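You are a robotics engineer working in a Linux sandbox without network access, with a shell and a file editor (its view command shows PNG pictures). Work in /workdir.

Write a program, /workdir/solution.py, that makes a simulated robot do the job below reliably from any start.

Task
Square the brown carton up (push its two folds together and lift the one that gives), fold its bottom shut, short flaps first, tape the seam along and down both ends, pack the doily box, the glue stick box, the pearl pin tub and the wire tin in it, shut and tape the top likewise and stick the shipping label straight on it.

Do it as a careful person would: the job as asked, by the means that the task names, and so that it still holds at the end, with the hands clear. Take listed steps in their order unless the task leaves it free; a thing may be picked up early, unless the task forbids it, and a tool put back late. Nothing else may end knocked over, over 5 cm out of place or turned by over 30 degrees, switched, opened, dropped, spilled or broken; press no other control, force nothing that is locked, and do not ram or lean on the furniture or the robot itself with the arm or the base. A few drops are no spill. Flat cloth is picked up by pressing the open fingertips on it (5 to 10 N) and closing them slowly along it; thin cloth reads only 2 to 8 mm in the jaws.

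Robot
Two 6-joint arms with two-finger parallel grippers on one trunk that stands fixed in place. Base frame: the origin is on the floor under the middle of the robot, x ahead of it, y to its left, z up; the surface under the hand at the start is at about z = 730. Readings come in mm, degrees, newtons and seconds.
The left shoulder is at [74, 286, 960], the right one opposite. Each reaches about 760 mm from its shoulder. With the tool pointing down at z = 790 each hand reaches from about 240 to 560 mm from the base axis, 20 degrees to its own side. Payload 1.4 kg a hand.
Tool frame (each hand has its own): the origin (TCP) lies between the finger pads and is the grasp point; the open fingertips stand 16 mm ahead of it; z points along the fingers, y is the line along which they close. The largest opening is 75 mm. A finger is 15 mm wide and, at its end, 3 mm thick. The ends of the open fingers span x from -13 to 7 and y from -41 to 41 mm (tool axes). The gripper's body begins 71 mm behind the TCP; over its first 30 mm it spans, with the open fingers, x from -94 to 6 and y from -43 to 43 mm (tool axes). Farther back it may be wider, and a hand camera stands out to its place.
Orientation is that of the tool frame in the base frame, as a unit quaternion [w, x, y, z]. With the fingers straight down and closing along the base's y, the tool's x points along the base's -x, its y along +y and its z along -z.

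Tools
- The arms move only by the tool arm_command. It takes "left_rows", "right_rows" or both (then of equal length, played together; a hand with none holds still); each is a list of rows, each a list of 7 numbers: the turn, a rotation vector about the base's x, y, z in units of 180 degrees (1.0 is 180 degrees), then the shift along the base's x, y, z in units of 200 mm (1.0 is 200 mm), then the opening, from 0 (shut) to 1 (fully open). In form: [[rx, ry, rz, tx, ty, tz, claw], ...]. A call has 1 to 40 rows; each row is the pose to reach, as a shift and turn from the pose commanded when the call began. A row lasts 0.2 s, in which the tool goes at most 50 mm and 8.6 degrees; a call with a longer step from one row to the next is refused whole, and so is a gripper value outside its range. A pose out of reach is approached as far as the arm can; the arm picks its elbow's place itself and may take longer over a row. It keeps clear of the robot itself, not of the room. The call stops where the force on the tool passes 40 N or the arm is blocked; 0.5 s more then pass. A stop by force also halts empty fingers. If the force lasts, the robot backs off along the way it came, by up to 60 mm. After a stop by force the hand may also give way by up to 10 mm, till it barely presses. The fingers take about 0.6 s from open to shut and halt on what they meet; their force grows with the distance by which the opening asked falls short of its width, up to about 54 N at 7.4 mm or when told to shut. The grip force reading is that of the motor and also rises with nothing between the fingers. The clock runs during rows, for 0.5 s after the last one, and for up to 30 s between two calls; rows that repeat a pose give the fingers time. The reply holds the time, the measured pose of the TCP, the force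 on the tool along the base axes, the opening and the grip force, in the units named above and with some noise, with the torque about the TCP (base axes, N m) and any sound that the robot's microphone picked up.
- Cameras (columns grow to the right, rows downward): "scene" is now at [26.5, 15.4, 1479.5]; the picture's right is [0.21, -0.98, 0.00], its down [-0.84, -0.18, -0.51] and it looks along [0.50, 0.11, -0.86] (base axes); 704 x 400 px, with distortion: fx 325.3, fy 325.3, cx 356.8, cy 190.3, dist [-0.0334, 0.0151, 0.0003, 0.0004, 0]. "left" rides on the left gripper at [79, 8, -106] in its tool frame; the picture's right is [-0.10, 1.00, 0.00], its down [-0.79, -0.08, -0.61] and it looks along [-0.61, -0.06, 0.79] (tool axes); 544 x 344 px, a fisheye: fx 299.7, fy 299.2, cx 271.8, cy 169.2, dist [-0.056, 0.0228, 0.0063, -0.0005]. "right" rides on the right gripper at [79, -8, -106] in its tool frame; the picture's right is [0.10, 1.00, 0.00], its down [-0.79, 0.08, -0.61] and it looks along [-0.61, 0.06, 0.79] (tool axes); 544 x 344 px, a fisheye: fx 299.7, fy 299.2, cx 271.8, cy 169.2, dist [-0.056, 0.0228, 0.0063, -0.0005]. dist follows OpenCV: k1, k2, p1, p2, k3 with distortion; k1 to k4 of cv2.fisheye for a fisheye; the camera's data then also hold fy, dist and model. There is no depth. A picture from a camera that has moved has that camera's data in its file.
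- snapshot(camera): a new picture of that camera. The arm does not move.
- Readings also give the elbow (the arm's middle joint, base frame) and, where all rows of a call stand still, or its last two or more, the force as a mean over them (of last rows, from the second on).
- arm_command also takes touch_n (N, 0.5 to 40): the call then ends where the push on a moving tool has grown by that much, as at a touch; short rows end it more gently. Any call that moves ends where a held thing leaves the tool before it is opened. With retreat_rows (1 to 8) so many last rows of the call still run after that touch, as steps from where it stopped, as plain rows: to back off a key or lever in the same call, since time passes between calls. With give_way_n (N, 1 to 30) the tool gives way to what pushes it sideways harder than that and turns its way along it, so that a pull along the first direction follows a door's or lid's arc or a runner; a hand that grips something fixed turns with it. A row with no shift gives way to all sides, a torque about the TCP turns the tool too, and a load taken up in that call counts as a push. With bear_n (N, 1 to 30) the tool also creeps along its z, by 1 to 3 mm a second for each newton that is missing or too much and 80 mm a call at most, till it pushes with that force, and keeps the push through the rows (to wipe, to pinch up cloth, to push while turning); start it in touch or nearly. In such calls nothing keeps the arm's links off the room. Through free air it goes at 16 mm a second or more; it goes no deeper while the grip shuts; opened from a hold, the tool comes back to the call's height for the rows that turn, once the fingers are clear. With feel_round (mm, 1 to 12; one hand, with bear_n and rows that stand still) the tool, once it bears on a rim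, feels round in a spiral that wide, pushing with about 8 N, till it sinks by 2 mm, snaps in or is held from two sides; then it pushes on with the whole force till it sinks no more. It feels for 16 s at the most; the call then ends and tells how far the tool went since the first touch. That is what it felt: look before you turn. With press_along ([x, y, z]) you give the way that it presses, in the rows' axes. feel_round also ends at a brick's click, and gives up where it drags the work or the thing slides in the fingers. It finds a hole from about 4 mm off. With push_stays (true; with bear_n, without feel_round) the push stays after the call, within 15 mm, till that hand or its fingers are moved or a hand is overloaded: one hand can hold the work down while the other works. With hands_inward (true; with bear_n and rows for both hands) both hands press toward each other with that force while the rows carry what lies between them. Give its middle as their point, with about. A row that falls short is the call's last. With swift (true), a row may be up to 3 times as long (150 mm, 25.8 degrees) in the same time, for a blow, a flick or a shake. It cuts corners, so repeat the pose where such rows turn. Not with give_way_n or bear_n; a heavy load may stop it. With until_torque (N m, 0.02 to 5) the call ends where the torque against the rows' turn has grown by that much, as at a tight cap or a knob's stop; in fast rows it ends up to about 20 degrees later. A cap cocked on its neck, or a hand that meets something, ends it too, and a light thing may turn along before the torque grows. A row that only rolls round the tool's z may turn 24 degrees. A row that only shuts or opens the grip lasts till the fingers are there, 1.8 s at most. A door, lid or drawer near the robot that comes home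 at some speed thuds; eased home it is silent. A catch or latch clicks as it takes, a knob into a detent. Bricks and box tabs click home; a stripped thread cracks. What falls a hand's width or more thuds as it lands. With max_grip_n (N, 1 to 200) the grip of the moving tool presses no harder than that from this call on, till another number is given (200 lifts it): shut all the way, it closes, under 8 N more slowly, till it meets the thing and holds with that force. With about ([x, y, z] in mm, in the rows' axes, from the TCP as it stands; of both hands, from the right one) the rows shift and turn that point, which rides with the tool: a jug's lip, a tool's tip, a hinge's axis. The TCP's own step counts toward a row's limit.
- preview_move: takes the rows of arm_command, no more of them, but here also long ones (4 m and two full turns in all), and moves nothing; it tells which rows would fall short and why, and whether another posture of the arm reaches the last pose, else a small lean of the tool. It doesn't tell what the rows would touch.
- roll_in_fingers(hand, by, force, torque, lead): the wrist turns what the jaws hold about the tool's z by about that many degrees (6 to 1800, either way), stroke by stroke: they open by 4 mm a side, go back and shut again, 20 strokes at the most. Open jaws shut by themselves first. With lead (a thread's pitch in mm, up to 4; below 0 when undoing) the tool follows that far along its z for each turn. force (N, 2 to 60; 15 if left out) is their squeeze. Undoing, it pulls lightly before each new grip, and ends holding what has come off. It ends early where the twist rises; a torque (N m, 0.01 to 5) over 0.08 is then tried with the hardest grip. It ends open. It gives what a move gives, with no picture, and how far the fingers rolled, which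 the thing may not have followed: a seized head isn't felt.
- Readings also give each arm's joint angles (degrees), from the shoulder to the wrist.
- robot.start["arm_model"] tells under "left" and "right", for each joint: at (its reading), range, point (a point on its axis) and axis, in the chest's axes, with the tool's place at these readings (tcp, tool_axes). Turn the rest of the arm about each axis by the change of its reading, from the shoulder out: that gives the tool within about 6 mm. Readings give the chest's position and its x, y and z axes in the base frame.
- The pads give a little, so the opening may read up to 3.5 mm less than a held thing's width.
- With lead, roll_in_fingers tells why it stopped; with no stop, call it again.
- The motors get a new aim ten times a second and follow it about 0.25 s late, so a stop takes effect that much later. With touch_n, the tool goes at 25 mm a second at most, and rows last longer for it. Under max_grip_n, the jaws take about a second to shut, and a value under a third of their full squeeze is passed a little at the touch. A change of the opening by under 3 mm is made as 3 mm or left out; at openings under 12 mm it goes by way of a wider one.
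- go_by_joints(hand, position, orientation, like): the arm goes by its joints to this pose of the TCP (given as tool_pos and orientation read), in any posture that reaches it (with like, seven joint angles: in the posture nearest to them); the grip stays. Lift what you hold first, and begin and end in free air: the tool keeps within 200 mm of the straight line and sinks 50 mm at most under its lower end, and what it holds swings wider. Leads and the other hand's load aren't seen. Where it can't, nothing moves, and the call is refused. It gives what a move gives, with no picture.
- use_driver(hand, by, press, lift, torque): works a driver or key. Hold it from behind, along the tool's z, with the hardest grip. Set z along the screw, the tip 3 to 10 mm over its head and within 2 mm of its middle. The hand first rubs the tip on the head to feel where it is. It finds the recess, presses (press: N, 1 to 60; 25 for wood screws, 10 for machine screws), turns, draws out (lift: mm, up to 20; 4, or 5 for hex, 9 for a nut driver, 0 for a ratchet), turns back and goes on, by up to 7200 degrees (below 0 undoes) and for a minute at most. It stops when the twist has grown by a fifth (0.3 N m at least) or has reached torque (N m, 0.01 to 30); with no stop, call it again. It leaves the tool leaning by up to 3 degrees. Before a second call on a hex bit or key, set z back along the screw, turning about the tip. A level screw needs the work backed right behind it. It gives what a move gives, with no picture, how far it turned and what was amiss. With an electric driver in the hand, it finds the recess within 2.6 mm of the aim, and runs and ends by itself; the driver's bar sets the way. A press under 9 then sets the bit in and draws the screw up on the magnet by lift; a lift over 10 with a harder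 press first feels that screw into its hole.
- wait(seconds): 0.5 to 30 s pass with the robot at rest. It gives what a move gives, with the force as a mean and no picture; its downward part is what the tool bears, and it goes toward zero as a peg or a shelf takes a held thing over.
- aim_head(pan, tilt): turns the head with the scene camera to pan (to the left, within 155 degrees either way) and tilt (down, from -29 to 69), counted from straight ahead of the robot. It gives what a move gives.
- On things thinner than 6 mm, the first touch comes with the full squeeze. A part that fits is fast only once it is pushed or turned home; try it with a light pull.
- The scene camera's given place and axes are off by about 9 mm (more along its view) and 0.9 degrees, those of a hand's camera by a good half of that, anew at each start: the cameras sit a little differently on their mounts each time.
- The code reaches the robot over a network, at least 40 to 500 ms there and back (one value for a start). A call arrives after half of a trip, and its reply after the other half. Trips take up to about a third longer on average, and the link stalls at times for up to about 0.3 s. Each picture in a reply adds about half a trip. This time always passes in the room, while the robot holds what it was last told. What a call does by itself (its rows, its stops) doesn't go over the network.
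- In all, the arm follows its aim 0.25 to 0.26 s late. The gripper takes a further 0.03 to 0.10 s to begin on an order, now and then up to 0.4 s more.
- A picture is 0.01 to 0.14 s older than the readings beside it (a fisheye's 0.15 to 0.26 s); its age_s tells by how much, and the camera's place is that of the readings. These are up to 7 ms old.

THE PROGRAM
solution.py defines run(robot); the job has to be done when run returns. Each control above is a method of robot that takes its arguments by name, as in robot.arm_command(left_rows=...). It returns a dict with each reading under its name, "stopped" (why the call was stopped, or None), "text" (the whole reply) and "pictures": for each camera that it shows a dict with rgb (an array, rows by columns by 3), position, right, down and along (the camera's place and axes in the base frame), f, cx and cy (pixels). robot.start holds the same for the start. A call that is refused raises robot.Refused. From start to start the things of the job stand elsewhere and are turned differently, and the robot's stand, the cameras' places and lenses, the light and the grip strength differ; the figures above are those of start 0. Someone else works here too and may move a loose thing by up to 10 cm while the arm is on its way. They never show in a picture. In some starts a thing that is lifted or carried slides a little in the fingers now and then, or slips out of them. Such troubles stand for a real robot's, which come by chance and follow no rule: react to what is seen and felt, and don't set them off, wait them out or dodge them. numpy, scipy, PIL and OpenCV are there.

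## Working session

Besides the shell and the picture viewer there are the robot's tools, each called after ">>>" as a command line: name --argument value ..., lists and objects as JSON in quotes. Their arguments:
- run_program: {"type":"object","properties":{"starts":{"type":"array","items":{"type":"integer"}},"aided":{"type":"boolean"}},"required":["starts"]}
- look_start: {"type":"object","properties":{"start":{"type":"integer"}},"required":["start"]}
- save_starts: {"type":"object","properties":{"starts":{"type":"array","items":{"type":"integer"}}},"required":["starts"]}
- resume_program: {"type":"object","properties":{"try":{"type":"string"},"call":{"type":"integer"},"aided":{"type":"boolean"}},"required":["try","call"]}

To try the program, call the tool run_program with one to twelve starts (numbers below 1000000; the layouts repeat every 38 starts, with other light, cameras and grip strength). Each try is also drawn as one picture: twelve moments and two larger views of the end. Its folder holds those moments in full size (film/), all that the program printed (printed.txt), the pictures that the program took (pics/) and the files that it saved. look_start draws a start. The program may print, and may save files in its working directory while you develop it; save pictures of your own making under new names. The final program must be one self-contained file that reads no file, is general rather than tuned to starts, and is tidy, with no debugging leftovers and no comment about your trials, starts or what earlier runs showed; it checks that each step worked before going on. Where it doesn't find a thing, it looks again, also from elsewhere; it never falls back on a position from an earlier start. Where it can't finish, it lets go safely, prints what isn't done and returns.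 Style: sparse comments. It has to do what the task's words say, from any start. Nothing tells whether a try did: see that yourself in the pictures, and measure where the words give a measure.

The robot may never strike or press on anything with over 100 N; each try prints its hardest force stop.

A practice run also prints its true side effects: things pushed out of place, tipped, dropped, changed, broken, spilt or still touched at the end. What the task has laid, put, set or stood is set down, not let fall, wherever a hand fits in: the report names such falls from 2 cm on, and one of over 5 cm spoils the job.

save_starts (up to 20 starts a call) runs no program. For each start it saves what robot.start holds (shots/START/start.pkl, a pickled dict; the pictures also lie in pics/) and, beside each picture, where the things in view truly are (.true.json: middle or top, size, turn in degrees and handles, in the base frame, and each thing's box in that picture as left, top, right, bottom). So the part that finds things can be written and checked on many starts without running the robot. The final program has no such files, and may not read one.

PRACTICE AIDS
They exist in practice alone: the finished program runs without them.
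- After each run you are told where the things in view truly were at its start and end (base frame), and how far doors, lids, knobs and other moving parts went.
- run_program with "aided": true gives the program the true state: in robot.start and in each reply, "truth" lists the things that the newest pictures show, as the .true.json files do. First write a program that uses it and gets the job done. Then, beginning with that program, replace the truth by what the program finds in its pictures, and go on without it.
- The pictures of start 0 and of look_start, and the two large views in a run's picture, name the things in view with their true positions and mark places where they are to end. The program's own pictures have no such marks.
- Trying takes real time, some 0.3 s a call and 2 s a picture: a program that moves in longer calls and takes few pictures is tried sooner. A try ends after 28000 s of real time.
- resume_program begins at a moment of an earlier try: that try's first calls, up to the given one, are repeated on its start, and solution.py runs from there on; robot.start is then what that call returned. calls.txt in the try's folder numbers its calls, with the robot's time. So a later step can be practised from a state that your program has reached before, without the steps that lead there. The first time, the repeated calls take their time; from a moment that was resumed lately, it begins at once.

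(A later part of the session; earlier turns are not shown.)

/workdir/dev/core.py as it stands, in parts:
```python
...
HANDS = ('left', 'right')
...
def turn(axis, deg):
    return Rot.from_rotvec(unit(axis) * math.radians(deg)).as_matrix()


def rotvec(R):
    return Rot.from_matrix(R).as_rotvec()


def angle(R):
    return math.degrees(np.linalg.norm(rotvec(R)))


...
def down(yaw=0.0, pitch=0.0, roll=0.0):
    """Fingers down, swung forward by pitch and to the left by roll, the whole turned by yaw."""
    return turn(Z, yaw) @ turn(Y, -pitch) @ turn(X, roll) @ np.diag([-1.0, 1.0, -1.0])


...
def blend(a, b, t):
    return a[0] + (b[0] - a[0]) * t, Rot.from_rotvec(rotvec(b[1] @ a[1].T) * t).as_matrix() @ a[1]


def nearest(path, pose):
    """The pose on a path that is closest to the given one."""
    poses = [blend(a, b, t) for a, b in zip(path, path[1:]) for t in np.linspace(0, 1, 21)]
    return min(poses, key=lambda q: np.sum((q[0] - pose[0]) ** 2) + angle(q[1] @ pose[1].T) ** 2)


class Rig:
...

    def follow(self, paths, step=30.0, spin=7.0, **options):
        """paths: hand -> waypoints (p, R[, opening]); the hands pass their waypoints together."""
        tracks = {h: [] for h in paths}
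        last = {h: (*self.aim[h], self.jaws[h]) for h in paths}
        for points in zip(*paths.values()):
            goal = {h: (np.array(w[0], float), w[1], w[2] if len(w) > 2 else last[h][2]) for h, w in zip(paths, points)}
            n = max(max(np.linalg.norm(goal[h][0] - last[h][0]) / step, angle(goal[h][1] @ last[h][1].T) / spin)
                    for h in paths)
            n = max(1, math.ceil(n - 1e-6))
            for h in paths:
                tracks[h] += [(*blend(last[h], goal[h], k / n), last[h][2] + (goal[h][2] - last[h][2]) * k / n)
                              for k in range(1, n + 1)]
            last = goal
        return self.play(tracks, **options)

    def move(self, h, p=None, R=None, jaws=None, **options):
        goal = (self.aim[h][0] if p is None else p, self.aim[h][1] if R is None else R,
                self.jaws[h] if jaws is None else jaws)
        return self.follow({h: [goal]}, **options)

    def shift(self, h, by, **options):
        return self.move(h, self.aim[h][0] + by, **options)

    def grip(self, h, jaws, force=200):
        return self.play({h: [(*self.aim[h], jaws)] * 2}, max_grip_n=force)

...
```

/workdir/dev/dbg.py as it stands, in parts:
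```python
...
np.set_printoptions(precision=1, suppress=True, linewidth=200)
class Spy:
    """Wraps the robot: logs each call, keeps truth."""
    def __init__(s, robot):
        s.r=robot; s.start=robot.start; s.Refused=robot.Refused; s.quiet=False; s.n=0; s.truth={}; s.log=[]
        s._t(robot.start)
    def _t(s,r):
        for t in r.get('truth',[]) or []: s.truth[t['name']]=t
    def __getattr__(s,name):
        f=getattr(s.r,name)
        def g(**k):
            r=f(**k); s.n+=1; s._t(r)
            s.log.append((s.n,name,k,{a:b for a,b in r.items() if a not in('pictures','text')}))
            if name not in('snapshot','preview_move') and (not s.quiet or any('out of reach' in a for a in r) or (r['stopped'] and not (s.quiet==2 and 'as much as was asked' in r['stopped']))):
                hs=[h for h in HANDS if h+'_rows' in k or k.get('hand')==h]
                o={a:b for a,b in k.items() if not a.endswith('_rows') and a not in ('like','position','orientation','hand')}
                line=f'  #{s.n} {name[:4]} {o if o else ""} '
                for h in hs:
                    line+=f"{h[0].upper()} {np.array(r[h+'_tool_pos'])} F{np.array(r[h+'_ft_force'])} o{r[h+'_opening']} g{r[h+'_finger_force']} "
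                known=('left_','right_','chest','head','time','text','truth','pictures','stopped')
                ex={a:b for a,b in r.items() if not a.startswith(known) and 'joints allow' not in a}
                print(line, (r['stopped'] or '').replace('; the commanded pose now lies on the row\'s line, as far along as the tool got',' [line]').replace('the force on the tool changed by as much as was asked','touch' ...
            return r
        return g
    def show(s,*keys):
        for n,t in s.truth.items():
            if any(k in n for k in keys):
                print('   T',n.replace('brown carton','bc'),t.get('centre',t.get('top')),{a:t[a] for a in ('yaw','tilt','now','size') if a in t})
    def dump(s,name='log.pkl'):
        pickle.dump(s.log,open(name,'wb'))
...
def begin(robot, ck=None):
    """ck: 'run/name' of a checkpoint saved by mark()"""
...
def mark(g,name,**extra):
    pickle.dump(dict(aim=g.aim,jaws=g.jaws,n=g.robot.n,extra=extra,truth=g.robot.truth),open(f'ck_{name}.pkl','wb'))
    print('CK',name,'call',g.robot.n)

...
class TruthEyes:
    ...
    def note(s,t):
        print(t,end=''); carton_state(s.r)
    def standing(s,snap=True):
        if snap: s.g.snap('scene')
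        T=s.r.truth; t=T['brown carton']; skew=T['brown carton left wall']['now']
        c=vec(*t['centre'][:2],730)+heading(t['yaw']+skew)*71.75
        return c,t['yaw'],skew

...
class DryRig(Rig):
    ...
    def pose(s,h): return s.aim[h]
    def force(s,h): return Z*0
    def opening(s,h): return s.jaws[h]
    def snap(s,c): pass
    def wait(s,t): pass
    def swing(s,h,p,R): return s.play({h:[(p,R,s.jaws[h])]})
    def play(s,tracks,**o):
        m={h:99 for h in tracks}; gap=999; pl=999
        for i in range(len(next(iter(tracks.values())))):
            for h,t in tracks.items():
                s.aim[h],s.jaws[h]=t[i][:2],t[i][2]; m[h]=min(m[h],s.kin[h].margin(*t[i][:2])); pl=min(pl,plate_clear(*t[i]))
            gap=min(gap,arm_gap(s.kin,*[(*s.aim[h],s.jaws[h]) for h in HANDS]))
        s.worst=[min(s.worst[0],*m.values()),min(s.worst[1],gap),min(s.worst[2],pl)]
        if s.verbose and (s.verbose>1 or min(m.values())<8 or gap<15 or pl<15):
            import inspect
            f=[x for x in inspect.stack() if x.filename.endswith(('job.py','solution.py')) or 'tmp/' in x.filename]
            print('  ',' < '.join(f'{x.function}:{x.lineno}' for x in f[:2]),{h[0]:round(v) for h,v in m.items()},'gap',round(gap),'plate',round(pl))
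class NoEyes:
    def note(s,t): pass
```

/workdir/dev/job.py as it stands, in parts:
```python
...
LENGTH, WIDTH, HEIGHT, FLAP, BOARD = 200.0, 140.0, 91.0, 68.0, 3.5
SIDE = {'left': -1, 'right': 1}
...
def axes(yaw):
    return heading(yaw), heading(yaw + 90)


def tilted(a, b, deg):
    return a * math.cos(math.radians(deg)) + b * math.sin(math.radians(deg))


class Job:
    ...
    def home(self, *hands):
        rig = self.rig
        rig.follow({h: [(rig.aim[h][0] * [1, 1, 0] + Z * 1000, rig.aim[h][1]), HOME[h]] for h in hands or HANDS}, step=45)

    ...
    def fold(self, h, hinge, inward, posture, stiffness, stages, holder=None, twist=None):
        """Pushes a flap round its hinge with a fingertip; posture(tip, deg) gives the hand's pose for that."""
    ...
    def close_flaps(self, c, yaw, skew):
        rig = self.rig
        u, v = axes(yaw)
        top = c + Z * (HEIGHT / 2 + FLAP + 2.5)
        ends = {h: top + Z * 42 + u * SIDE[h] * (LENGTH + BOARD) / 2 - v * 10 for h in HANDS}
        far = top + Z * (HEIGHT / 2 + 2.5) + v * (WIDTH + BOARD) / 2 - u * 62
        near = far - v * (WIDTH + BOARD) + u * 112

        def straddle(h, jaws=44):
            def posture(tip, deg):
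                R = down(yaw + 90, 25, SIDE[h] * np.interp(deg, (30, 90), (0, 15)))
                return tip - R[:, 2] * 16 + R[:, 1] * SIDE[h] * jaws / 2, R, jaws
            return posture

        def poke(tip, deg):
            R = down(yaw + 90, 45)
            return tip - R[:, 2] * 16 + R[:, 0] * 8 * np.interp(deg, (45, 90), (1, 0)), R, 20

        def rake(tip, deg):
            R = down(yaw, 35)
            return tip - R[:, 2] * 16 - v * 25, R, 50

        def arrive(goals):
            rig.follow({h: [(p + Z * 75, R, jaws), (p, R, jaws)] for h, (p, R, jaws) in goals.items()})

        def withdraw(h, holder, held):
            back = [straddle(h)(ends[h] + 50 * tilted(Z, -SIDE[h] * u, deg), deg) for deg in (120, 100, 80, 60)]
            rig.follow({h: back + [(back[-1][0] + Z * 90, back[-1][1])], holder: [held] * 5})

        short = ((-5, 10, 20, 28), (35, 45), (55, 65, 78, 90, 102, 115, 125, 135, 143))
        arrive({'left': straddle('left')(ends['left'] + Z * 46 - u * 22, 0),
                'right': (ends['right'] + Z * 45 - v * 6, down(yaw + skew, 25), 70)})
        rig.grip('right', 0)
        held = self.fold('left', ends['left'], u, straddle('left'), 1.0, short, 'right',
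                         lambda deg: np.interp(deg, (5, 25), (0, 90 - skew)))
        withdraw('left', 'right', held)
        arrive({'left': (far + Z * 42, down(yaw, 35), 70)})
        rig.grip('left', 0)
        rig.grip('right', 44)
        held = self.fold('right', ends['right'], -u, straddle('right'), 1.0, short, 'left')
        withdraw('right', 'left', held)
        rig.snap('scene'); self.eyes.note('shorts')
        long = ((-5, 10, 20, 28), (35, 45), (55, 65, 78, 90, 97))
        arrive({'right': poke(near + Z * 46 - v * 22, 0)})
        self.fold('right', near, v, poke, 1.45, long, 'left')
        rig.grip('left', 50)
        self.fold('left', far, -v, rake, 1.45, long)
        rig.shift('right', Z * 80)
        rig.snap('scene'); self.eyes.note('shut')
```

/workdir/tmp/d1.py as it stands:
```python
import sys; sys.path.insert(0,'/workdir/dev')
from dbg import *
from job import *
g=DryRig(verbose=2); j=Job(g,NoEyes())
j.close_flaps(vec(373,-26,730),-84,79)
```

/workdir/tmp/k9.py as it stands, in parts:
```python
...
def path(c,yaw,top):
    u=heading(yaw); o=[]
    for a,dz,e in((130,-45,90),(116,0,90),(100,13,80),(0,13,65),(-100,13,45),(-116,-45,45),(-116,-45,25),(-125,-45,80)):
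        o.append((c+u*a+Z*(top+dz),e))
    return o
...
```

View /workdir/tmp/a.png

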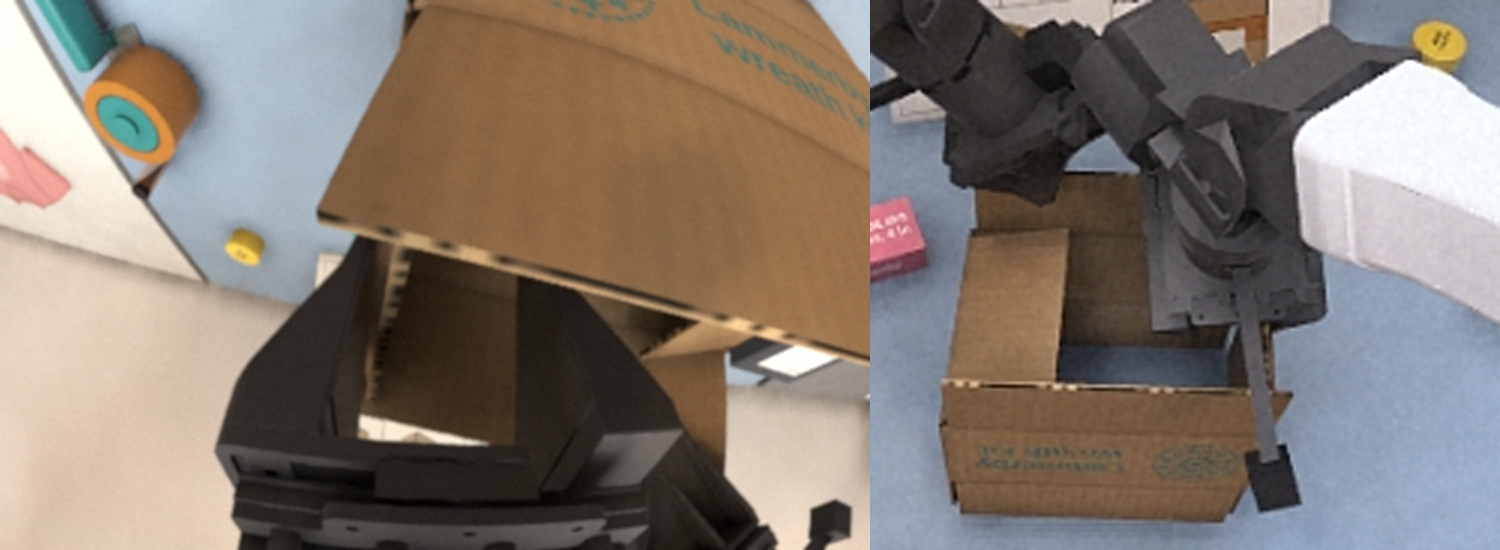

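```bash
cd /workdir; python3 - <<'E'
s=open('dev/job.py').read()
s=s.replace("R = down(yaw + 90, 25, SIDE[h] * np.interp(deg, (30, 90), (0, 15)))","R = down(yaw + 90, 25, SIDE[h] * np.interp(deg, (30, 90), (6, 15)))")
s=s.replace("'right': (ends['right'] + Z * 45 - v * 6, down(yaw + skew, 25), 70)})","'right': (ends['right'] + 45 * tilted(Z, u, 10) - v * 6, down(yaw + skew, 25, 10), 70)})")
s=s.replace("arrive({'left': (far + Z * 42, down(yaw, 35), 70)})","arrive({'left': (far + 42 * tilted(Z, v, 15), turn(u, -15) @ down(yaw, 35), 70)})")
s=s.replace("for deg in (120, 100, 80, 60)]","for deg in (135, 125, 115, 105, 97, 90, 85, 80, 75, 70, 60)]").replace("holder: [held] * 5}","holder: [held] * 12}")
s=s.replace("115, 125, 135, 143))","115, 125, 135, 143, 150, 155))")
s=s.replace("""        long = ((-5, 10""","""        if hasattr(self,'mark'): self.mark('shorts')
        long = ((-5, 10""")
open('dev/job.py','w').write(s)
E
sed -i 's/verbose=2/verbose=1/' tmp/d1.py; python3 tmp/d1.py
cat > solution.py <<'E'
import sys; sys.path.insert(0,'/workdir/dev')
from dbg import *
from job import *
def run(robot):
    robot,g,ex=begin(robot,'031/stood'); robot.quiet=2
    e=TruthEyes(g); j=Job(g,e); j.mark=lambda n:mark(g,n)
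    j.close_flaps(*e.standing())
    mark(g,'shut')
E
```

```text
   arrive:166 < close_flaps:179 {'l': -99} gap -99 plate 182
```

>>> resume_program --try "runs/031_start2" --call 30 --aided true

```text
start 2: the program ran to its end; ended at 120 s after 37 calls; force stops 1, the hardest at 54 N; side effects: kit carton left bottom is still touched; picture: runs/039_start2/film.png
truly, at the start (base frame, mm): brown carton middle [386.0, 0.0, 732.0], turned -88.0 degrees; doily box middle [496.0, 194.0, 746.0], turned -64.0 degrees; brown carton inside top [347.0, -1.0, 803.0], turned -88.0 degrees; glue stick box middle [346.0, 247.0, 741.0], turned -36.0 degrees; pearl pin tub middle [630.0, -142.0, 747.0], turned 127.0 degrees; wire tin middle [788.0, -315.0, 743.0], turned 159.0 degrees; shipping label middle [539.0, 330.0, 805.0], turned -91.0 degrees; doily ruffle middle [202.0, 558.0, 769.0], turned -16.0 degrees; doily ruffle middle [285.0, 574.0, 769.0], turned 31.0 degrees; doily ruffle middle [186.0, 643.0, 769.0], turned -157.0 degrees; doily ruffle middle [268.0, 659.0, 769.0], turned -110.0 degrees; ribbon bow middle [390.0, 595.0, 762.0], turned 101.0 degrees; teal tape gun middle [497.0, -400.0, 759.0], turned 16.0 degrees; pick board middle [277.0, 617.0, 743.0], turned -79.0 degrees; doily ruffle middle [351.0, 675.0, 769.0], turned -63.0 degrees; brown carton right bottom flap middle [315.0, -173.0, 734.0], turned to -0.0 degrees (shut 90.0, open 0.0)
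truly, at the end (base frame, mm): brown carton middle [313.0, 19.0, 846.0], turned -75.0 degrees; doily box middle [496.0, 194.0, 746.0], turned -64.0 degrees; brown carton inside top [383.0, 37.0, 886.0], turned -75.0 degrees; glue stick box middle [346.0, 247.0, 741.0], turned -36.0 degrees; pearl pin tub middle [630.0, -142.0, 747.0], turned 127.0 degrees; wire tin middle [788.0, -315.0, 743.0], turned 159.0 degrees; shipping label middle [539.0, 330.0, 805.0], turned -91.0 degrees; brown carton left bottom flap middle [365.0, 98.0, 896.0], turned to 77.3 degrees (shut 90.0, open 0.0); brown carton front bottom flap middle [313.0, 19.0, 928.0], turned to -0.7 degrees (shut 90.0, open 0.0); brown carton back bottom flap middle [453.0, 49.0, 928.0], turned to 1.2 degrees (shut 90.0, open 0.0); brown carton left wall middle [358.0, 132.0, 846.0], turned to 87.1 degrees (shut 90.0, open 0.0); brown carton back wall middle [454.0, 49.0, 846.0], turned to 92.9 degrees (shut 90.0, open 0.0); brown carton right bottom flap middle [409.0, -65.0, 924.0], turned to -0.9 degrees (shut 90.0, open 0.0); brown carton right wall middle [409.0, -65.0, 846.0], turned to 87.1 degrees (shut 90.0, open 0.0); brown carton front top flap middle [310.0, 18.0, 765.0], turned to -5.9 degrees (shut 90.0, open 0.0); brown carton left top flap middle [358.0, 132.0, 769.0], turned to 0.0 degrees (shut 90.0, open 0.0)
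truly, parts that move: brown carton right bottom flap turns from 90 (shut) to 0 (open) degrees: -0 at the start, -6.5 to 0.2 on the way, -0.9 at the end; brown carton right wall turns from 90 (shut) to 0 (open) degrees: 79.1 at the start, 78.2 to 87.6 on the way, 87.1 at the end; brown carton left bottom flap turns from 90 (shut) to 0 (open) degrees: 0 at the start, 0 to 141 on the way, 77.3 at the end; brown carton front bottom flap turns from 90 (shut) to 0 (open) degrees: 0.1 at the start, -1.5 to 0.1 on the way, -0.7 at the end; brown carton left wall turns from 90 (shut) to 0 (open) degrees: 79.1 at the start, 78.2 to 87.6 on the way, 87.1 at the end; brown carton back bottom flap turns from 90 (shut) to 0 (open) degrees: 1.2 at the start, 1.2 to 1.2 on the way, 1.2 at the end; brown carton back wall turns from 90 (shut) to 0 (open) degrees: 100.9 at the start, 92.4 to 101.8 on the way, 92.9 at the end; brown carton right top flap turns from 90 (shut) to 0 (open) degrees: -0 at the start, -0.1 to -0 on the way, -0.1 at the end
[288, -5, 846] y-78 t90 lbf=76 lw=87
  #48 arm_  L [ 439.8   45.5 1007.8] F[-0.6  0.1  0. ] o0.0 g42.9 R [383.2 -67.7 915.4] F[-1.6 -0.9  7.3] o44.3 g0.0  stopped in row 12 (right hand): the force on the tool passed its limit at 54 N (the readings are from after the stop); the commanded pose is now the measured one {'stops so far': '1, the hardest at 54 N'}
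(155, array([-24.3, -17.3, -53.4]), -24, array([-0.6,  0.1,  0. ]), array([-1.6, -0.9,  7.3]))   T c[310, 3, 846] y-78 t90 btf=14 ftf=-9 lbf=76 lw=87 rbf=-3
shorts   T c[308, 19, 846] y-77 t90 btf=6 ftf=-9 lbf=76 lw=87
CK shorts call 51
  #53 arm_  L [ 424.2   41.5 1008.1] F[-2.3  0.4 -1.3] o0.0 g43.0 R [342.5 -68.1 986.4] F[-1.3 -1.  -0.3] o20.1 g0.0   {'left hand out of reach, approached as far as the arm can': 'row 5 (row 5: joint 4 at its end (1 is at the shoulder); short by 9.0 mm and 3.0 degrees)', 'stops so far': '1, the hardest at 54 N'}
(28, array([-46.5, -15.5, -40.1]), -48, array([-2.3,  0.4, -1.3]), array([-1.3, -1. , -0.3]))   T c[313, 19, 846] y-75 t90 btf=6 ftf=-6 lbf=76 lw=87
  #55 arm_  L [ 414.6   41.6 1009.1] F[-5.4  1.9 -2. ] o0.0 g43.0 R [297.6 -72.1 981.5] F[-0.1  0.7  0.4] o20.1 g0.1   {'left hand out of reach, approached as far as the arm can': 'row 4 (row 4: joint 4 at its end (1 is at the shoulder); short by 3.0 mm and 2.0 degrees)', 'stops so far': '1, the hardest at 54 N'}
(45, array([  2.7,  -9.9, -41.6]), -46, array([-5.4,  1.9, -2. ]), array([-0.1,  0.7,  0.4]))   T c[313, 19, 846] y-75 t90 btf=6 ftf=-6 lbf=76 lw=87
  #57 arm_  L [ 415.6   40.7 1008.4] F[-1.4  0.4 -0.6] o0.0 g43.2 R [308.1 -74.2 971.5] F[-0.1  1.1  0.5] o20.1 g0.1   {'left hand out of reach, approached as far as the arm can': 'row 2 (row 2: joint 4 at its end (1 is at the shoulder); short by 4.0 mm and 1.0 degrees)', 'stops so far': '1, the hardest at 54 N'}
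(97, array([ 12.4,  -6.7, -70.2]), -46, array([-1.4,  0.4, -0.6]), array([-0.1,  1.1,  0.5]))   T c[313, 19, 846] y-75 t90 btf=6 ftf=-6 lbf=76 lw=87
(28, array([33.5, -4.6,  8.1]), -33, array([1.7, 0.3, 0.1]), array([-1.1,  0.2,  1.1]))   T c[313, 19, 846] y-75 t90 btf=6 ftf=-6 lbf=76 lw=87
(45, array([-3.7, -9.7, 10. ]), -28, array([ 1.5, -0.8,  0.9]), array([-1.1,  0.2, -0.1]))   T c[313, 19, 846] y-75 t90 btf=6 ftf=-6 lbf=76 lw=87
(97, array([ -5.6, -11.6,   9.6]), -28, array([ 0.1,  0.1, -0.1]), array([0.6, 0.8, 0.6]))   T c[313, 19, 846] y-75 t90 btf=6 ftf=-6 lbf=77 lw=87
shut   T c[313, 19, 846] y-75 t90 btf=6 ftf=-6 lbf=77 lw=87
CK shut call 67
```

```bash
cd /workdir; python3 - <<'E'
s=open('dev/job.py').read()
s=s.replace("""        far = top + Z * (HEIGHT / 2 + 2.5) + v * (WIDTH + BOARD) / 2 - u * 62
        near = far - v * (WIDTH + BOARD) + u * 112
""","""        near = top + Z * (HEIGHT / 2 + 2.5) - v * (WIDTH + BOARD) / 2 - u * 62
        far = near + v * (WIDTH + BOARD) + u * 112
""")
a=s.index("        def poke"); b=s.index("        def arrive")
s=s[:a]+'''        def rake(tip, deg):
            R = down(yaw + 90, 25)
            return tip - R[:, 2] * 16 - R[:, 0] * 7 * np.interp(deg, (45, 90), (1, 0.5)), R, 30

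        def span(tip, deg):
            R = down(yaw, 35)
            return tip - R[:, 2] * 16 + v * 25, R, 50

'''+s[b:]
s=s.replace("arrive({'left': (far + 42 * tilted(Z, v, 15), turn(u, -15) @ down(yaw, 35), 70)})","arrive({'left': (near + 42 * tilted(Z, -v, 15), turn(u, 15) @ down(yaw, 35), 70)})")
s=s.replace("""        arrive({'right': poke(near + Z * 46 - v * 22, 0)})
        self.fold('right', near, v, poke, 1.45, long, 'left')
        rig.grip('left', 50)
        self.fold('left', far, -v, rake, 1.45, long)
""","""        arrive({'right': rake(far + Z * 46 + v * 35, 0)})
        self.fold('right', far, -v, rake, 1.45, long, 'left')
        rig.grip('left', 50)
        self.fold('left', near, v, span, 1.45, long)
""")
s=s.replace("rig.follow({h: [(p + Z * 75, R, jaws), (p, R, jaws)]","rig.follow({h: [(p + Z * 55, R, jaws), (p, R, jaws)]")
open('dev/job.py','w').write(s)
s=open('dev/dbg.py').read()
s=s.replace("""            return r
        return g""","""            if getattr(s,'strict',0) is True and name=='arm_command' and (any('out of reach' in a for a in r) or (r['stopped'] and 'as much as was asked' not in r['stopped'])): raise Halt()
            return r
        return g""").replace("class Spy:","class Halt(Exception): pass\nclass Spy:").replace("s.quiet=False;","s.quiet=False; s.strict=False;")
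open('dev/dbg.py','w').write(s)
E
sed -i 's/verbose=1/verbose=2/' tmp/d1.py; python3 tmp/d1.py
```

```text
   arrive:166 < close_flaps:173 {'l': 25, 'r': 26} gap 119 plate 126
   close_flaps:175 < <module>:5 {'r': 52} gap 119 plate 126
   fold:130 < close_flaps:176 {'l': 41, 'r': 52} gap 73 plate 126
   fold:130 < close_flaps:176 {'l': 43, 'r': 53} gap 83 plate 126
   fold:130 < close_flaps:176 {'l': 47, 'r': 51} gap 89 plate 60
   withdraw:170 < close_flaps:178 {'l': 27, 'r': 51} gap 73 plate 65
   arrive:166 < close_flaps:179 {'l': 30} gap 81 plate 74
   close_flaps:180 < <module>:5 {'l': 49} gap 106 plate 101
   close_flaps:181 < <module>:5 {'r': 52} gap 106 plate 126
   fold:130 < close_flaps:182 {'r': 45, 'l': 49} gap 47 plate 101
   fold:130 < close_flaps:182 {'r': 47, 'l': 49} gap 52 plate 105
   fold:130 < close_flaps:182 {'r': 49, 'l': 49} gap 57 plate 68
   withdraw:170 < close_flaps:183 {'r': 31, 'l': 49} gap 41 plate 72
   arrive:166 < close_flaps:187 {'r': 14} gap 67 plate 186
   fold:130 < close_flaps:188 {'r': 29, 'l': 49} gap 54 plate 101
   fold:130 < close_flaps:188 {'r': 24, 'l': 49} gap 55 plate 106
   fold:130 < close_flaps:188 {'r': 29, 'l': 49} gap 56 plate 100
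   close_flaps:189 < <module>:5 {'l': 49} gap 68 plate 82
   fold:130 < close_flaps:190 {'l': 48} gap 32 plate 90
   fold:130 < close_flaps:190 {'l': 50} gap 36 plate 129
   fold:130 < close_flaps:190 {'l': 50} gap 41 plate 137
   close_flaps:191 < <module>:5 {'r': 29} gap 45 plate 133
```

```bash
cd /workdir; cat > solution.py <<'E'
import sys; sys.path.insert(0,'/workdir/dev')
from dbg import *
from job import *
def run(robot):
    robot,g,ex=begin(robot,'031/stood'); robot.quiet=2; robot.strict=True
    e=TruthEyes(g); j=Job(g,e); j.mark=lambda n:mark(g,n)
    try:
        j.close_flaps(*e.standing())
        mark(g,'shut')
    except Halt: g.snap('scene')
E
```

```text
(no output)
```

>>> resume_program --try "runs/031_start2" --call 30 --aided true

```text
start 2: the program ran to its end; ended at 119 s after 35 calls; force stops 1, the hardest at 43 N; side effects: kit carton left bottom is still touched; kit carton front bottom is still touched; kit carton back bottom is still touched; picture: runs/040_start2/film.png
truly, at the start (base frame, mm): brown carton middle [386.0, 0.0, 732.0], turned -88.0 degrees; doily box middle [496.0, 194.0, 746.0], turned -64.0 degrees; brown carton inside top [347.0, -1.0, 803.0], turned -88.0 degrees; glue stick box middle [346.0, 247.0, 741.0], turned -36.0 degrees; pearl pin tub middle [630.0, -142.0, 747.0], turned 127.0 degrees; wire tin middle [788.0, -315.0, 743.0], turned 159.0 degrees; shipping label middle [539.0, 330.0, 805.0], turned -91.0 degrees; doily ruffle middle [202.0, 558.0, 769.0], turned -16.0 degrees; doily ruffle middle [285.0, 574.0, 769.0], turned 31.0 degrees; doily ruffle middle [186.0, 643.0, 769.0], turned -157.0 degrees; doily ruffle middle [268.0, 659.0, 769.0], turned -110.0 degrees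; ribbon bow middle [390.0, 595.0, 762.0], turned 101.0 degrees; teal tape gun middle [497.0, -400.0, 759.0], turned 16.0 degrees; pick board middle [277.0, 617.0, 743.0], turned -79.0 degrees; doily ruffle middle [351.0, 675.0, 769.0], turned -63.0 degrees; brown carton right bottom flap middle [315.0, -173.0, 734.0], turned to -0.0 degrees (shut 90.0, open 0.0)
truly, at the end (base frame, mm): brown carton middle [273.0, 27.0, 846.0], turned -139.0 degrees; doily box middle [496.0, 194.0, 746.0], turned -64.0 degrees; brown carton inside top [319.0, -28.0, 886.0], turned -139.0 degrees; glue stick box middle [346.0, 247.0, 741.0], turned -36.0 degrees; pearl pin tub middle [630.0, -142.0, 747.0], turned 127.0 degrees; wire tin middle [788.0, -315.0, 743.0], turned 159.0 degrees; shipping label middle [539.0, 330.0, 805.0], turned -91.0 degrees; brown carton back bottom flap middle [362.0, -79.0, 927.0], turned to 8.2 degrees (shut 90.0, open 0.0); brown carton front bottom flap middle [277.0, 22.0, 927.0], turned to 10.7 degrees (shut 90.0, open 0.0); brown carton left bottom flap middle [369.0, 15.0, 889.0], turned to 88.2 degrees (shut 90.0, open 0.0); brown carton back wall middle [365.0, -83.0, 847.0], turned to 90.9 degrees (shut 90.0, open 0.0); brown carton left wall middle [396.0, 38.0, 846.0], turned to 89.1 degrees (shut 90.0, open 0.0); brown carton right bottom flap middle [269.0, -72.0, 893.0], turned to 81.7 degrees (shut 90.0, open 0.0); brown carton back top flap middle [365.0, -83.0, 765.0], turned to 0.3 degrees (shut 90.0, open 0.0); brown carton front top flap middle [273.0, 26.0, 765.0], turned to 1.3 degrees (shut 90.0, open 0.0); brown carton left top flap middle [396.0, 38.0, 769.0], turned to 0.0 degrees (shut 90.0, open 0.0)
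truly, parts that move: brown carton right bottom flap turns from 90 (shut) to 0 (open) degrees: -0 at the start, -7.4 to 150.7 on the way, 81.7 at the end; brown carton right wall turns from 90 (shut) to 0 (open) degrees: 79.1 at the start, 78.5 to 93.2 on the way, 90.4 at the end; brown carton left bottom flap turns from 90 (shut) to 0 (open) degrees: 0 at the start, 0 to 141.4 on the way, 88.2 at the end; brown carton front bottom flap turns from 90 (shut) to 0 (open) degrees: 0.1 at the start, -15.1 to 14.3 on the way, 10.7 at the end; brown carton left wall turns from 90 (shut) to 0 (open) degrees: 79.1 at the start, 78.5 to 93.1 on the way, 89.1 at the end; brown carton back bottom flap turns from 90 (shut) to 0 (open) degrees: 1.2 at the start, -2.2 to 16.4 on the way, 8.2 at the end; brown carton back wall turns from 90 (shut) to 0 (open) degrees: 100.9 at the start, 86.8 to 101.5 on the way, 90.9 at the end; brown carton right top flap turns from 90 (shut) to 0 (open) degrees: -0 at the start, -0 to 1.1 on the way, 1.1 at the end
(28, array([ 5.7,  2.9, -0.2]), -2, array([-3.5,  7.6,  0.7]), array([ 0.9, -4.2,  4.1]))   T c[292, -38, 852] y-78 t90 lbf=36 lw=86 rbf=-3
(45, array([ 6.8, -3. ,  1.2]), 1, array([-1. ,  4. ,  3.8]), array([-1. , -3.6,  3.6]))   T c[291, -38, 852] y-78 t90 lbf=51 lw=86 rbf=-4
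(155, array([ 4.1,  1.5, -0.9]), 1, array([-1.2, -3.9,  7.3]), array([1.8, 3.1, 5.5]))   T c[292, -40, 846] y-78 t90 ftf=2 lbf=141 lw=87 rbf=-7
(28, array([-0.1,  1.3, -0.1]), 1, array([-1. ,  3.5,  1.5]), array([ 1.2, -7.1, -0.3]))   T c[302, -38, 846] y-80 t79 bbf=-2 fbf=-3 lbf=75 lw=93 rbf=16
(45, array([-2. ,  4.4, -0.7]), 6, array([1. , 3.4, 1.4]), array([ 2.6, -6.4,  4.9]))   T c[301, -37, 846] y-80 t81 bbf=-2 fbf=-5 ftf=5 lbf=75 lw=93 rbf=33
(155, array([ 6.4, -5.6, -4.6]), 6, array([ 2.5, -2.9,  0.3]), array([-2.3,  6.6, 12.7]))   T c[302, -37, 846] y-82 t82 fbf=-8 ftf=7 lbf=75 lw=86 rbf=151
shorts   T c[303, -41, 846] y-83 t80 fbf=-5 lbf=75 lw=87 rbf=91
CK shorts call 51
(28, array([ 5.4, -0.2,  1.8]), -5, array([-5.1, -1.8, -0.4]), array([8. , 0.3, 4.2]))   T c[299, -40, 845] y-85 t77 bbf=12 lbf=75 lw=89 rbf=82
(45, array([-8.4, -3.1, -1.1]), 3, array([-2.4, -2.4, -0.2]), array([7.4, 1. , 6.1]))   T c[294, -41, 843] y-84 t78 bbf=14 fbf=-2 lbf=75 lw=89 rbf=82
(97, array([-40.7, -12.4, -21.5]), 3, array([-0.5,  1.7,  1.2]), array([ 6.2,  0.4, 21.1]))   T c[284, -43, 841] y-83 t80 bbf=16 lbf=76 lw=89 rbf=82
(28, array([ 13.8, -32.6,  13.3]), 10, array([-7.9,  9.9, -0.8]), array([ 6.1, -9. ,  1.8]))   T c[270, 26, 846] y-135 t86 bbf=12 fbf=12 lbf=76 lw=90 rbf=82
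(45, array([ 19.1, -31. ,   9.8]), 26, array([-11.8,  12.3,  12.1]), array([  6.8, -12.2,   0. ]))   T c[272, 28, 846] y-139 t87 bbf=10 fbf=14 lbf=76 lw=90 rbf=82
  #64 arm_  L [330.5  76.7 906.9] F[-2.4  4.3  6.6] o50.0 g0.7  stopped in row 8 (left hand): the force on the tool passed its limit at 43 N (the readings are from after the stop); the commanded pose is now the measured one {'stops so far': '1, the hardest at 43 N'}
```

```bash
cd /workdir; cat > solution.py <<'E'
import sys; sys.path.insert(0,'/workdir/dev')
from dbg import *
from job import *
def run(robot):
    robot,g,ex=begin(robot,'040/shorts'); robot.quiet=2; robot.strict=True
    e=TruthEyes(g); j=Job(g,e); j.mark=lambda n:mark(g,n)
    try:
        g.move('left',jaws=60); g.shift('left',Z*60); j.home()
        for h in HANDS:
            c,yaw,skew=e.standing(); u,v=axes(yaw); e.note('')
            s=SIDE[h]; R=down(yaw+90,25,s*4)
            P=c+Z*160+u*s*101.75-v*10
            def at(a,z,jaws): return P-u*s*(a-jaws/2)+Z*z-R[:,2]*16,R,jaws
            g.follow({h:[at(48,90,70),at(48,30,70)]})
            g.follow({h:[at(48,0,70),at(42,-20,60),at(34,-38,45)]},step=8); g.snap('scene'); e.note(('down',g.force(h)))
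            g.follow({h:[at(22,-38,30)]},step=5,max_grip_n=10);g.snap('scene'); e.note(('30',g.opening(h),g.state[h+'_finger_force']))
            for f in ((10,18) if h=='left' else (10,18,30)):
                g.follow({h:[at(4,-38,0)]*3},max_grip_n=f); g.wait(1); g.snap('scene'); e.note((f,g.opening(h),g.force(h)))
            g.follow({h:[at(22,-38,30),at(36,-30,50),at(48,-10,66),at(48,25,66)]},step=5); g.shift(h,Z*70)
            j.home(h); g.snap('scene'); e.note('rest')
        mark(g,'creased')
    except Halt: g.snap('scene')
E
```

```text
(no output)
```

>>> resume_program --try "runs/040_start2" --call 51 --aided true

```text
start 2: the program ran to its end; ended at 117 s after 9 calls; force stops 0; side effects: kit carton left is still touched; kit carton left bottom is still touched; picture: runs/041_start2/film.png
truly, at the start (base frame, mm): brown carton middle [386.0, 0.0, 732.0], turned -88.0 degrees; doily box middle [496.0, 194.0, 746.0], turned -64.0 degrees; brown carton inside top [347.0, -1.0, 803.0], turned -88.0 degrees; glue stick box middle [346.0, 247.0, 741.0], turned -36.0 degrees; pearl pin tub middle [630.0, -142.0, 747.0], turned 127.0 degrees; wire tin middle [788.0, -315.0, 743.0], turned 159.0 degrees; shipping label middle [539.0, 330.0, 805.0], turned -91.0 degrees; doily ruffle middle [202.0, 558.0, 769.0], turned -16.0 degrees; doily ruffle middle [285.0, 574.0, 769.0], turned 31.0 degrees; doily ruffle middle [186.0, 643.0, 769.0], turned -157.0 degrees; doily ruffle middle [268.0, 659.0, 769.0], turned -110.0 degrees; ribbon bow middle [390.0, 595.0, 762.0], turned 101.0 degrees; teal tape gun middle [497.0, -400.0, 759.0], turned 16.0 degrees; pick board middle [277.0, 617.0, 743.0], turned -79.0 degrees; doily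 ruffle middle [351.0, 675.0, 769.0], turned -63.0 degrees; brown carton right bottom flap middle [315.0, -173.0, 734.0], turned to -0.0 degrees (shut 90.0, open 0.0)
truly, at the end (base frame, mm): brown carton middle [308.0, -47.0, 846.0], turned -74.0 degrees; doily box middle [496.0, 194.0, 746.0], turned -64.0 degrees; brown carton inside top [377.0, -27.0, 886.0], turned -74.0 degrees; glue stick box middle [346.0, 247.0, 741.0], turned -36.0 degrees; pearl pin tub middle [630.0, -142.0, 747.0], turned 127.0 degrees; wire tin middle [788.0, -315.0, 743.0], turned 159.0 degrees; shipping label middle [539.0, 330.0, 805.0], turned -91.0 degrees; brown carton left bottom flap middle [355.0, 45.0, 861.0], turned to 139.8 degrees (shut 90.0, open 0.0); brown carton left wall middle [349.0, 67.0, 846.0], turned to 87.1 degrees (shut 90.0, open 0.0); brown carton left top flap middle [349.0, 67.0, 769.0], turned to 0.0 degrees (shut 90.0, open 0.0); brown carton front bottom flap middle [306.0, -48.0, 928.0], turned to -2.8 degrees (shut 90.0, open 0.0); brown carton back wall middle [447.0, -13.0, 846.0], turned to 92.9 degrees (shut 90.0, open 0.0); brown carton front top flap middle [308.0, -47.0, 765.0], turned to 1.0 degrees (shut 90.0, open 0.0); brown carton back bottom flap middle [448.0, -13.0, 928.0], turned to -1.4 degrees (shut 90.0, open 0.0); brown carton right bottom flap middle [398.0, -94.0, 893.0], turned to 81.7 degrees (shut 90.0, open 0.0); brown carton back top flap middle [447.0, -14.0, 765.0], turned to 0.5 degrees (shut 90.0, open 0.0)
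truly, parts that move: brown carton right bottom flap turns from 90 (shut) to 0 (open) degrees: -0 at the start, -7.4 to 150.7 on the way, 81.7 at the end; brown carton right wall turns from 90 (shut) to 0 (open) degrees: 79.1 at the start, 78.5 to 93.2 on the way, 87.2 at the end; brown carton left bottom flap turns from 90 (shut) to 0 (open) degrees: 0 at the start, 0 to 141.4 on the way, 139.8 at the end; brown carton front bottom flap turns from 90 (shut) to 0 (open) degrees: 0.1 at the start, -15.1 to 0.1 on the way, -2.8 at the end; brown carton left wall turns from 90 (shut) to 0 (open) degrees: 79.1 at the start, 78.5 to 93.1 on the way, 87.1 at the end; brown carton back bottom flap turns from 90 (shut) to 0 (open) degrees: 1.2 at the start, -2.2 to 1.2 on the way, -1.4 at the end; brown carton back wall turns from 90 (shut) to 0 (open) degrees: 100.9 at the start, 86.8 to 101.5 on the way, 92.9 at the end; brown carton right top flap turns from 90 (shut) to 0 (open) degrees: -0 at the start, -0 to -0 on the way, -0 at the end
   T c[304, -39, 846] y-74 t90 fbf=-3 lbf=75 lw=87 rbf=90
('down', array([-0.6,  0.7,  3.2]))   T c[307, -44, 846] y-74 t90 fbf=-3 lbf=124 lw=87 rbf=82
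  #59 arm_ {'max_grip_n': 10} L [330.4  62.8 867. ] F[-1.2 -0.1  0. ] o29.6 g3.0  stopped in row 1 (left hand): the held thing left the tool; the commanded pose is now the measured one
```

```bash
cd /workdir; python3 - <<'E'
s=open('dev/core.py').read()
a=s.index("    def play("); b=s.index("    def follow(")
s=s[:a]+'''    def play(self, tracks, carrying=False, **options):
        """tracks: hand -> one (p, R, opening) a row. Returns why it ended early, or None."""
        count = len(next(iter(tracks.values())))
        first = stops = 0
        while first < count:
            rows = {}
            for h, track in tracks.items():
                p0, R0 = self.aim[h]
                rows[h + '_rows'] = [[*map(float, rotvec(R @ R0.T) / math.pi), *map(float, (p - p0) / 200),
                                      float(np.clip(jaws / 75, 0, 1))] for p, R, jaws in track[first:first + 40]]
            self.state = self.robot.arm_command(**rows, **options)
            why = self.state['stopped']
            row = re.search(r'row (\\d+)', why or '')
            played = min(int(row[1]), 40) if row else 40
            for h, track in tracks.items():
                done = [(*self.aim[h], self.jaws[h])] + track[first:first + played]
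                self.aim[h], self.jaws[h] = done[-1][:2], done[-1][2]
                if any(key.startswith(h + ' hand out of reach') for key in self.state):
                    self.aim[h] = self.pose(h)
                    why = why or 'out of reach'
                elif why and 'now the measured one' in why and (h + ' hand' in why or len(tracks) == 1):
                    self.aim[h] = self.pose(h)
                elif why:
                    self.aim[h] = nearest(done[-4:], self.pose(h))
            if why and 'held thing left' in why and not carrying and stops < 6:
                rest = {h: track[min(first + played, count) - 1:] for h, track in tracks.items()}
                lead = self.rows_to({h: track[:1] for h, track in rest.items()}, 20.0, 6.0)
                tracks = {h: lead[h] + rest[h][1:] for h in rest}
                first, count, stops = 0, len(next(iter(tracks.values()))), stops + 1
            elif why:
                return why
            else:
                first += 40
        return None

    def rows_to(self, paths, step, spin):
        tracks = {h: [] for h in paths}
        last = {h: (*self.aim[h], self.jaws[h]) for h in paths}
        for points in zip(*paths.values()):
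            goal = {h: (np.array(w[0], float), w[1], w[2] if len(w) > 2 else last[h][2]) for h, w in zip(paths, points)}
            n = max(max(np.linalg.norm(goal[h][0] - last[h][0]) / step, angle(goal[h][1] @ last[h][1].T) / spin)
                    for h in paths)
            n = max(1, math.ceil(n - 1e-6))
            for h in paths:
                tracks[h] += [(*blend(last[h], goal[h], k / n), last[h][2] + (goal[h][2] - last[h][2]) * k / n)
                              for k in range(1, n + 1)]
            last = goal
        return tracks

    def follow(self, paths, step=30.0, spin=7.0, **options):
        """paths: hand -> waypoints (p, R[, opening]); the hands pass their waypoints together."""
        return self.play(self.rows_to(paths, step, spin), **options)

'''+s[s.index("    def move("):]
open('dev/core.py','w').write(s)
s=open('dev/dbg.py').read()
s=s.replace("""(r['stopped'] and 'as much as was asked' not in r['stopped'])): raise""","""(r['stopped'] and 'as much as was asked' not in r['stopped'] and 'held thing' not in r['stopped'])): raise""")
open('dev/dbg.py','w').write(s)
E
grep -rhoE "stopped in row [0-9]+ \([a-z ]+\): .*" runs/*/printed.txt | sed -E 's/[0-9]+/N/g; s/\{.*//' | sort | uniq -c | sort -rn | cut -c1-230 | head
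```

```text
     17 stopped in row N (left hand): touch [line] 
     16 stopped in row N (right hand): touch [line] 
      8 stopped in row N (left hand): the force on the tool passed its limit at N N (the readings are from after the stop); the commanded pose is now the measured one 
      2 stopped in row N (right hand): the force on the tool passed its limit at N N (the readings are from after the stop); the commanded pose is now the measured one 
      2 stopped in row N (right hand): the force on the tool changed by as much as was asked; the commanded pose now lies on the row's line, as far along as the tool got 
      1 stopped in row N (right hand): touch (hand on the robot's body) [line] 
      1 stopped in row N (right hand): the held thing left the tool; the commanded pose is now the measured one 
      1 stopped in row N (right hand): the arm was blocked; the commanded pose is now the measured one 
      1 stopped in row N (left hand): the held thing left the tool; the commanded pose is now the measured one 
      1 stopped in row N (left hand): the force on the tool changed by as much as was asked; the commanded pose now lies on the row's line, as far along as the tool got 
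```

>>> resume_program --try "runs/040_start2" --call 51 --aided true

```text
start 2: the program ran to its end; ended at 155 s after 38 calls; force stops 0; side effects: none; picture: runs/042_start2/film.png
truly, at the start (base frame, mm): brown carton middle [386.0, 0.0, 732.0], turned -88.0 degrees; doily box middle [496.0, 194.0, 746.0], turned -64.0 degrees; brown carton inside top [347.0, -1.0, 803.0], turned -88.0 degrees; glue stick box middle [346.0, 247.0, 741.0], turned -36.0 degrees; pearl pin tub middle [630.0, -142.0, 747.0], turned 127.0 degrees; wire tin middle [788.0, -315.0, 743.0], turned 159.0 degrees; shipping label middle [539.0, 330.0, 805.0], turned -91.0 degrees; doily ruffle middle [202.0, 558.0, 769.0], turned -16.0 degrees; doily ruffle middle [285.0, 574.0, 769.0], turned 31.0 degrees; doily ruffle middle [186.0, 643.0, 769.0], turned -157.0 degrees; doily ruffle middle [268.0, 659.0, 769.0], turned -110.0 degrees; ribbon bow middle [390.0, 595.0, 762.0], turned 101.0 degrees; teal tape gun middle [497.0, -400.0, 759.0], turned 16.0 degrees; pick board middle [277.0, 617.0, 743.0], turned -79.0 degrees; doily ruffle middle [351.0, 675.0, 769.0], turned -63.0 degrees; brown carton right bottom flap middle [315.0, -173.0, 734.0], turned to -0.0 degrees (shut 90.0, open 0.0)
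truly, at the end (base frame, mm): brown carton middle [307.0, -69.0, 846.0], turned -68.0 degrees; doily box middle [496.0, 194.0, 746.0], turned -64.0 degrees; brown carton inside top [373.0, -42.0, 886.0], turned -68.0 degrees; glue stick box middle [346.0, 247.0, 741.0], turned -36.0 degrees; pearl pin tub middle [630.0, -142.0, 747.0], turned 127.0 degrees; wire tin middle [788.0, -315.0, 743.0], turned 159.0 degrees; shipping label middle [539.0, 330.0, 805.0], turned -91.0 degrees; doily ruffle middle [285.0, 574.0, 769.0], turned 31.0 degrees; doily ruffle middle [202.0, 558.0, 769.0], turned -16.0 degrees; ribbon bow middle [390.0, 595.0, 762.0], turned 101.0 degrees; brown carton right wall middle [413.0, -139.0, 846.0], turned to 87.2 degrees (shut 90.0, open 0.0); brown carton right bottom flap middle [401.0, -107.0, 880.0], turned to 103.9 degrees (shut 90.0, open 0.0); brown carton front bottom flap middle [305.0, -69.0, 928.0], turned to -2.7 degrees (shut 90.0, open 0.0); teal tape gun middle [497.0, -400.0, 759.0], turned 16.0 degrees; doily ruffle middle [268.0, 659.0, 769.0], turned -110.0 degrees; pick board middle [277.0, 617.0, 743.0], turned -79.0 degrees
truly, parts that move: brown carton right bottom flap turns from 90 (shut) to 0 (open) degrees: -0 at the start, -0 to 172 on the way, 103.9 at the end; brown carton front bottom flap turns from 90 (shut) to 0 (open) degrees: -5.2 at the start, -5.2 to -2.7 on the way, -2.7 at the end; brown carton left bottom flap turns from 90 (shut) to 0 (open) degrees: 74.9 at the start, 74.9 to 172 on the way, 100.7 at the end; brown carton back bottom flap turns from 90 (shut) to 0 (open) degrees: -1.4 at the start, -1.4 to -1.4 on the way, -1.4 at the end; brown carton left wall turns from 90 (shut) to 0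 (open) degrees: 87.2 at the start, 87.1 to 87.2 on the way, 87.2 at the end; brown carton back wall turns from 90 (shut) to 0 (open) degrees: 92.8 at the start, 92.8 to 92.9 on the way, 92.8 at the end; brown carton right wall turns from 90 (shut) to 0 (open) degrees: 87.2 at the start, 87.1 to 87.2 on the way, 87.2 at the end; brown carton front top flap turns from 90 (shut) to 0 (open) degrees: 1.5 at the start, 0.7 to 1.5 on the way, 0.7 at the end
   T c[304, -39, 846] y-74 t90 fbf=-3 lbf=75 lw=87 rbf=90
('down', array([-0.4,  0.3,  3.9]))   T c[307, -44, 846] y-74 t90 fbf=-3 lbf=124 lw=87 rbf=82
('30', 32.1, 3.1)   T c[307, -48, 846] y-74 t90 fbf=-3 lbf=140 lw=87 rbf=82
(10, 7.0, array([-1.1,  1. , -0.2]))   T c[311, -52, 849] y-72 t90 fbf=-3 lbf=172 lw=87 rbf=82
(18, 7.0, array([-0.8,  0.8,  0.2]))   T c[311, -53, 850] y-72 t90 fbf=-3 lbf=172 lw=87 rbf=82
rest   T c[309, -49, 846] y-73 t90 fbf=-3 lbf=107 lw=87 rbf=82
   T c[309, -49, 846] y-73 t90 fbf=-3 lbf=107 lw=87 rbf=82
('down', array([ 0.8, -0.1,  2.3]))   T c[312, -61, 846] y-72 t90 fbf=-3 lbf=101 lw=87 rbf=134
('30', 29.6, 2.9)   T c[309, -60, 846] y-70 t90 fbf=-3 lbf=101 lw=87 rbf=148
(10, 8.4, array([-1.3, -0.6,  0.3]))   T c[304, -57, 846] y-69 t90 fbf=-3 lbf=101 lw=87 rbf=172
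(18, 8.0, array([-0.1, -0.5,  0.5]))   T c[304, -57, 846] y-69 t90 fbf=-3 lbf=101 lw=87 rbf=172
(30, 8.0, array([-0.1, -0.4,  1.1]))   T c[304, -57, 847] y-69 t90 fbf=-3 lbf=101 lw=87 rbf=172
rest   T c[307, -69, 846] y-68 t90 fbf=-3 lbf=101 lw=87 rbf=104
CK creased call 89
```

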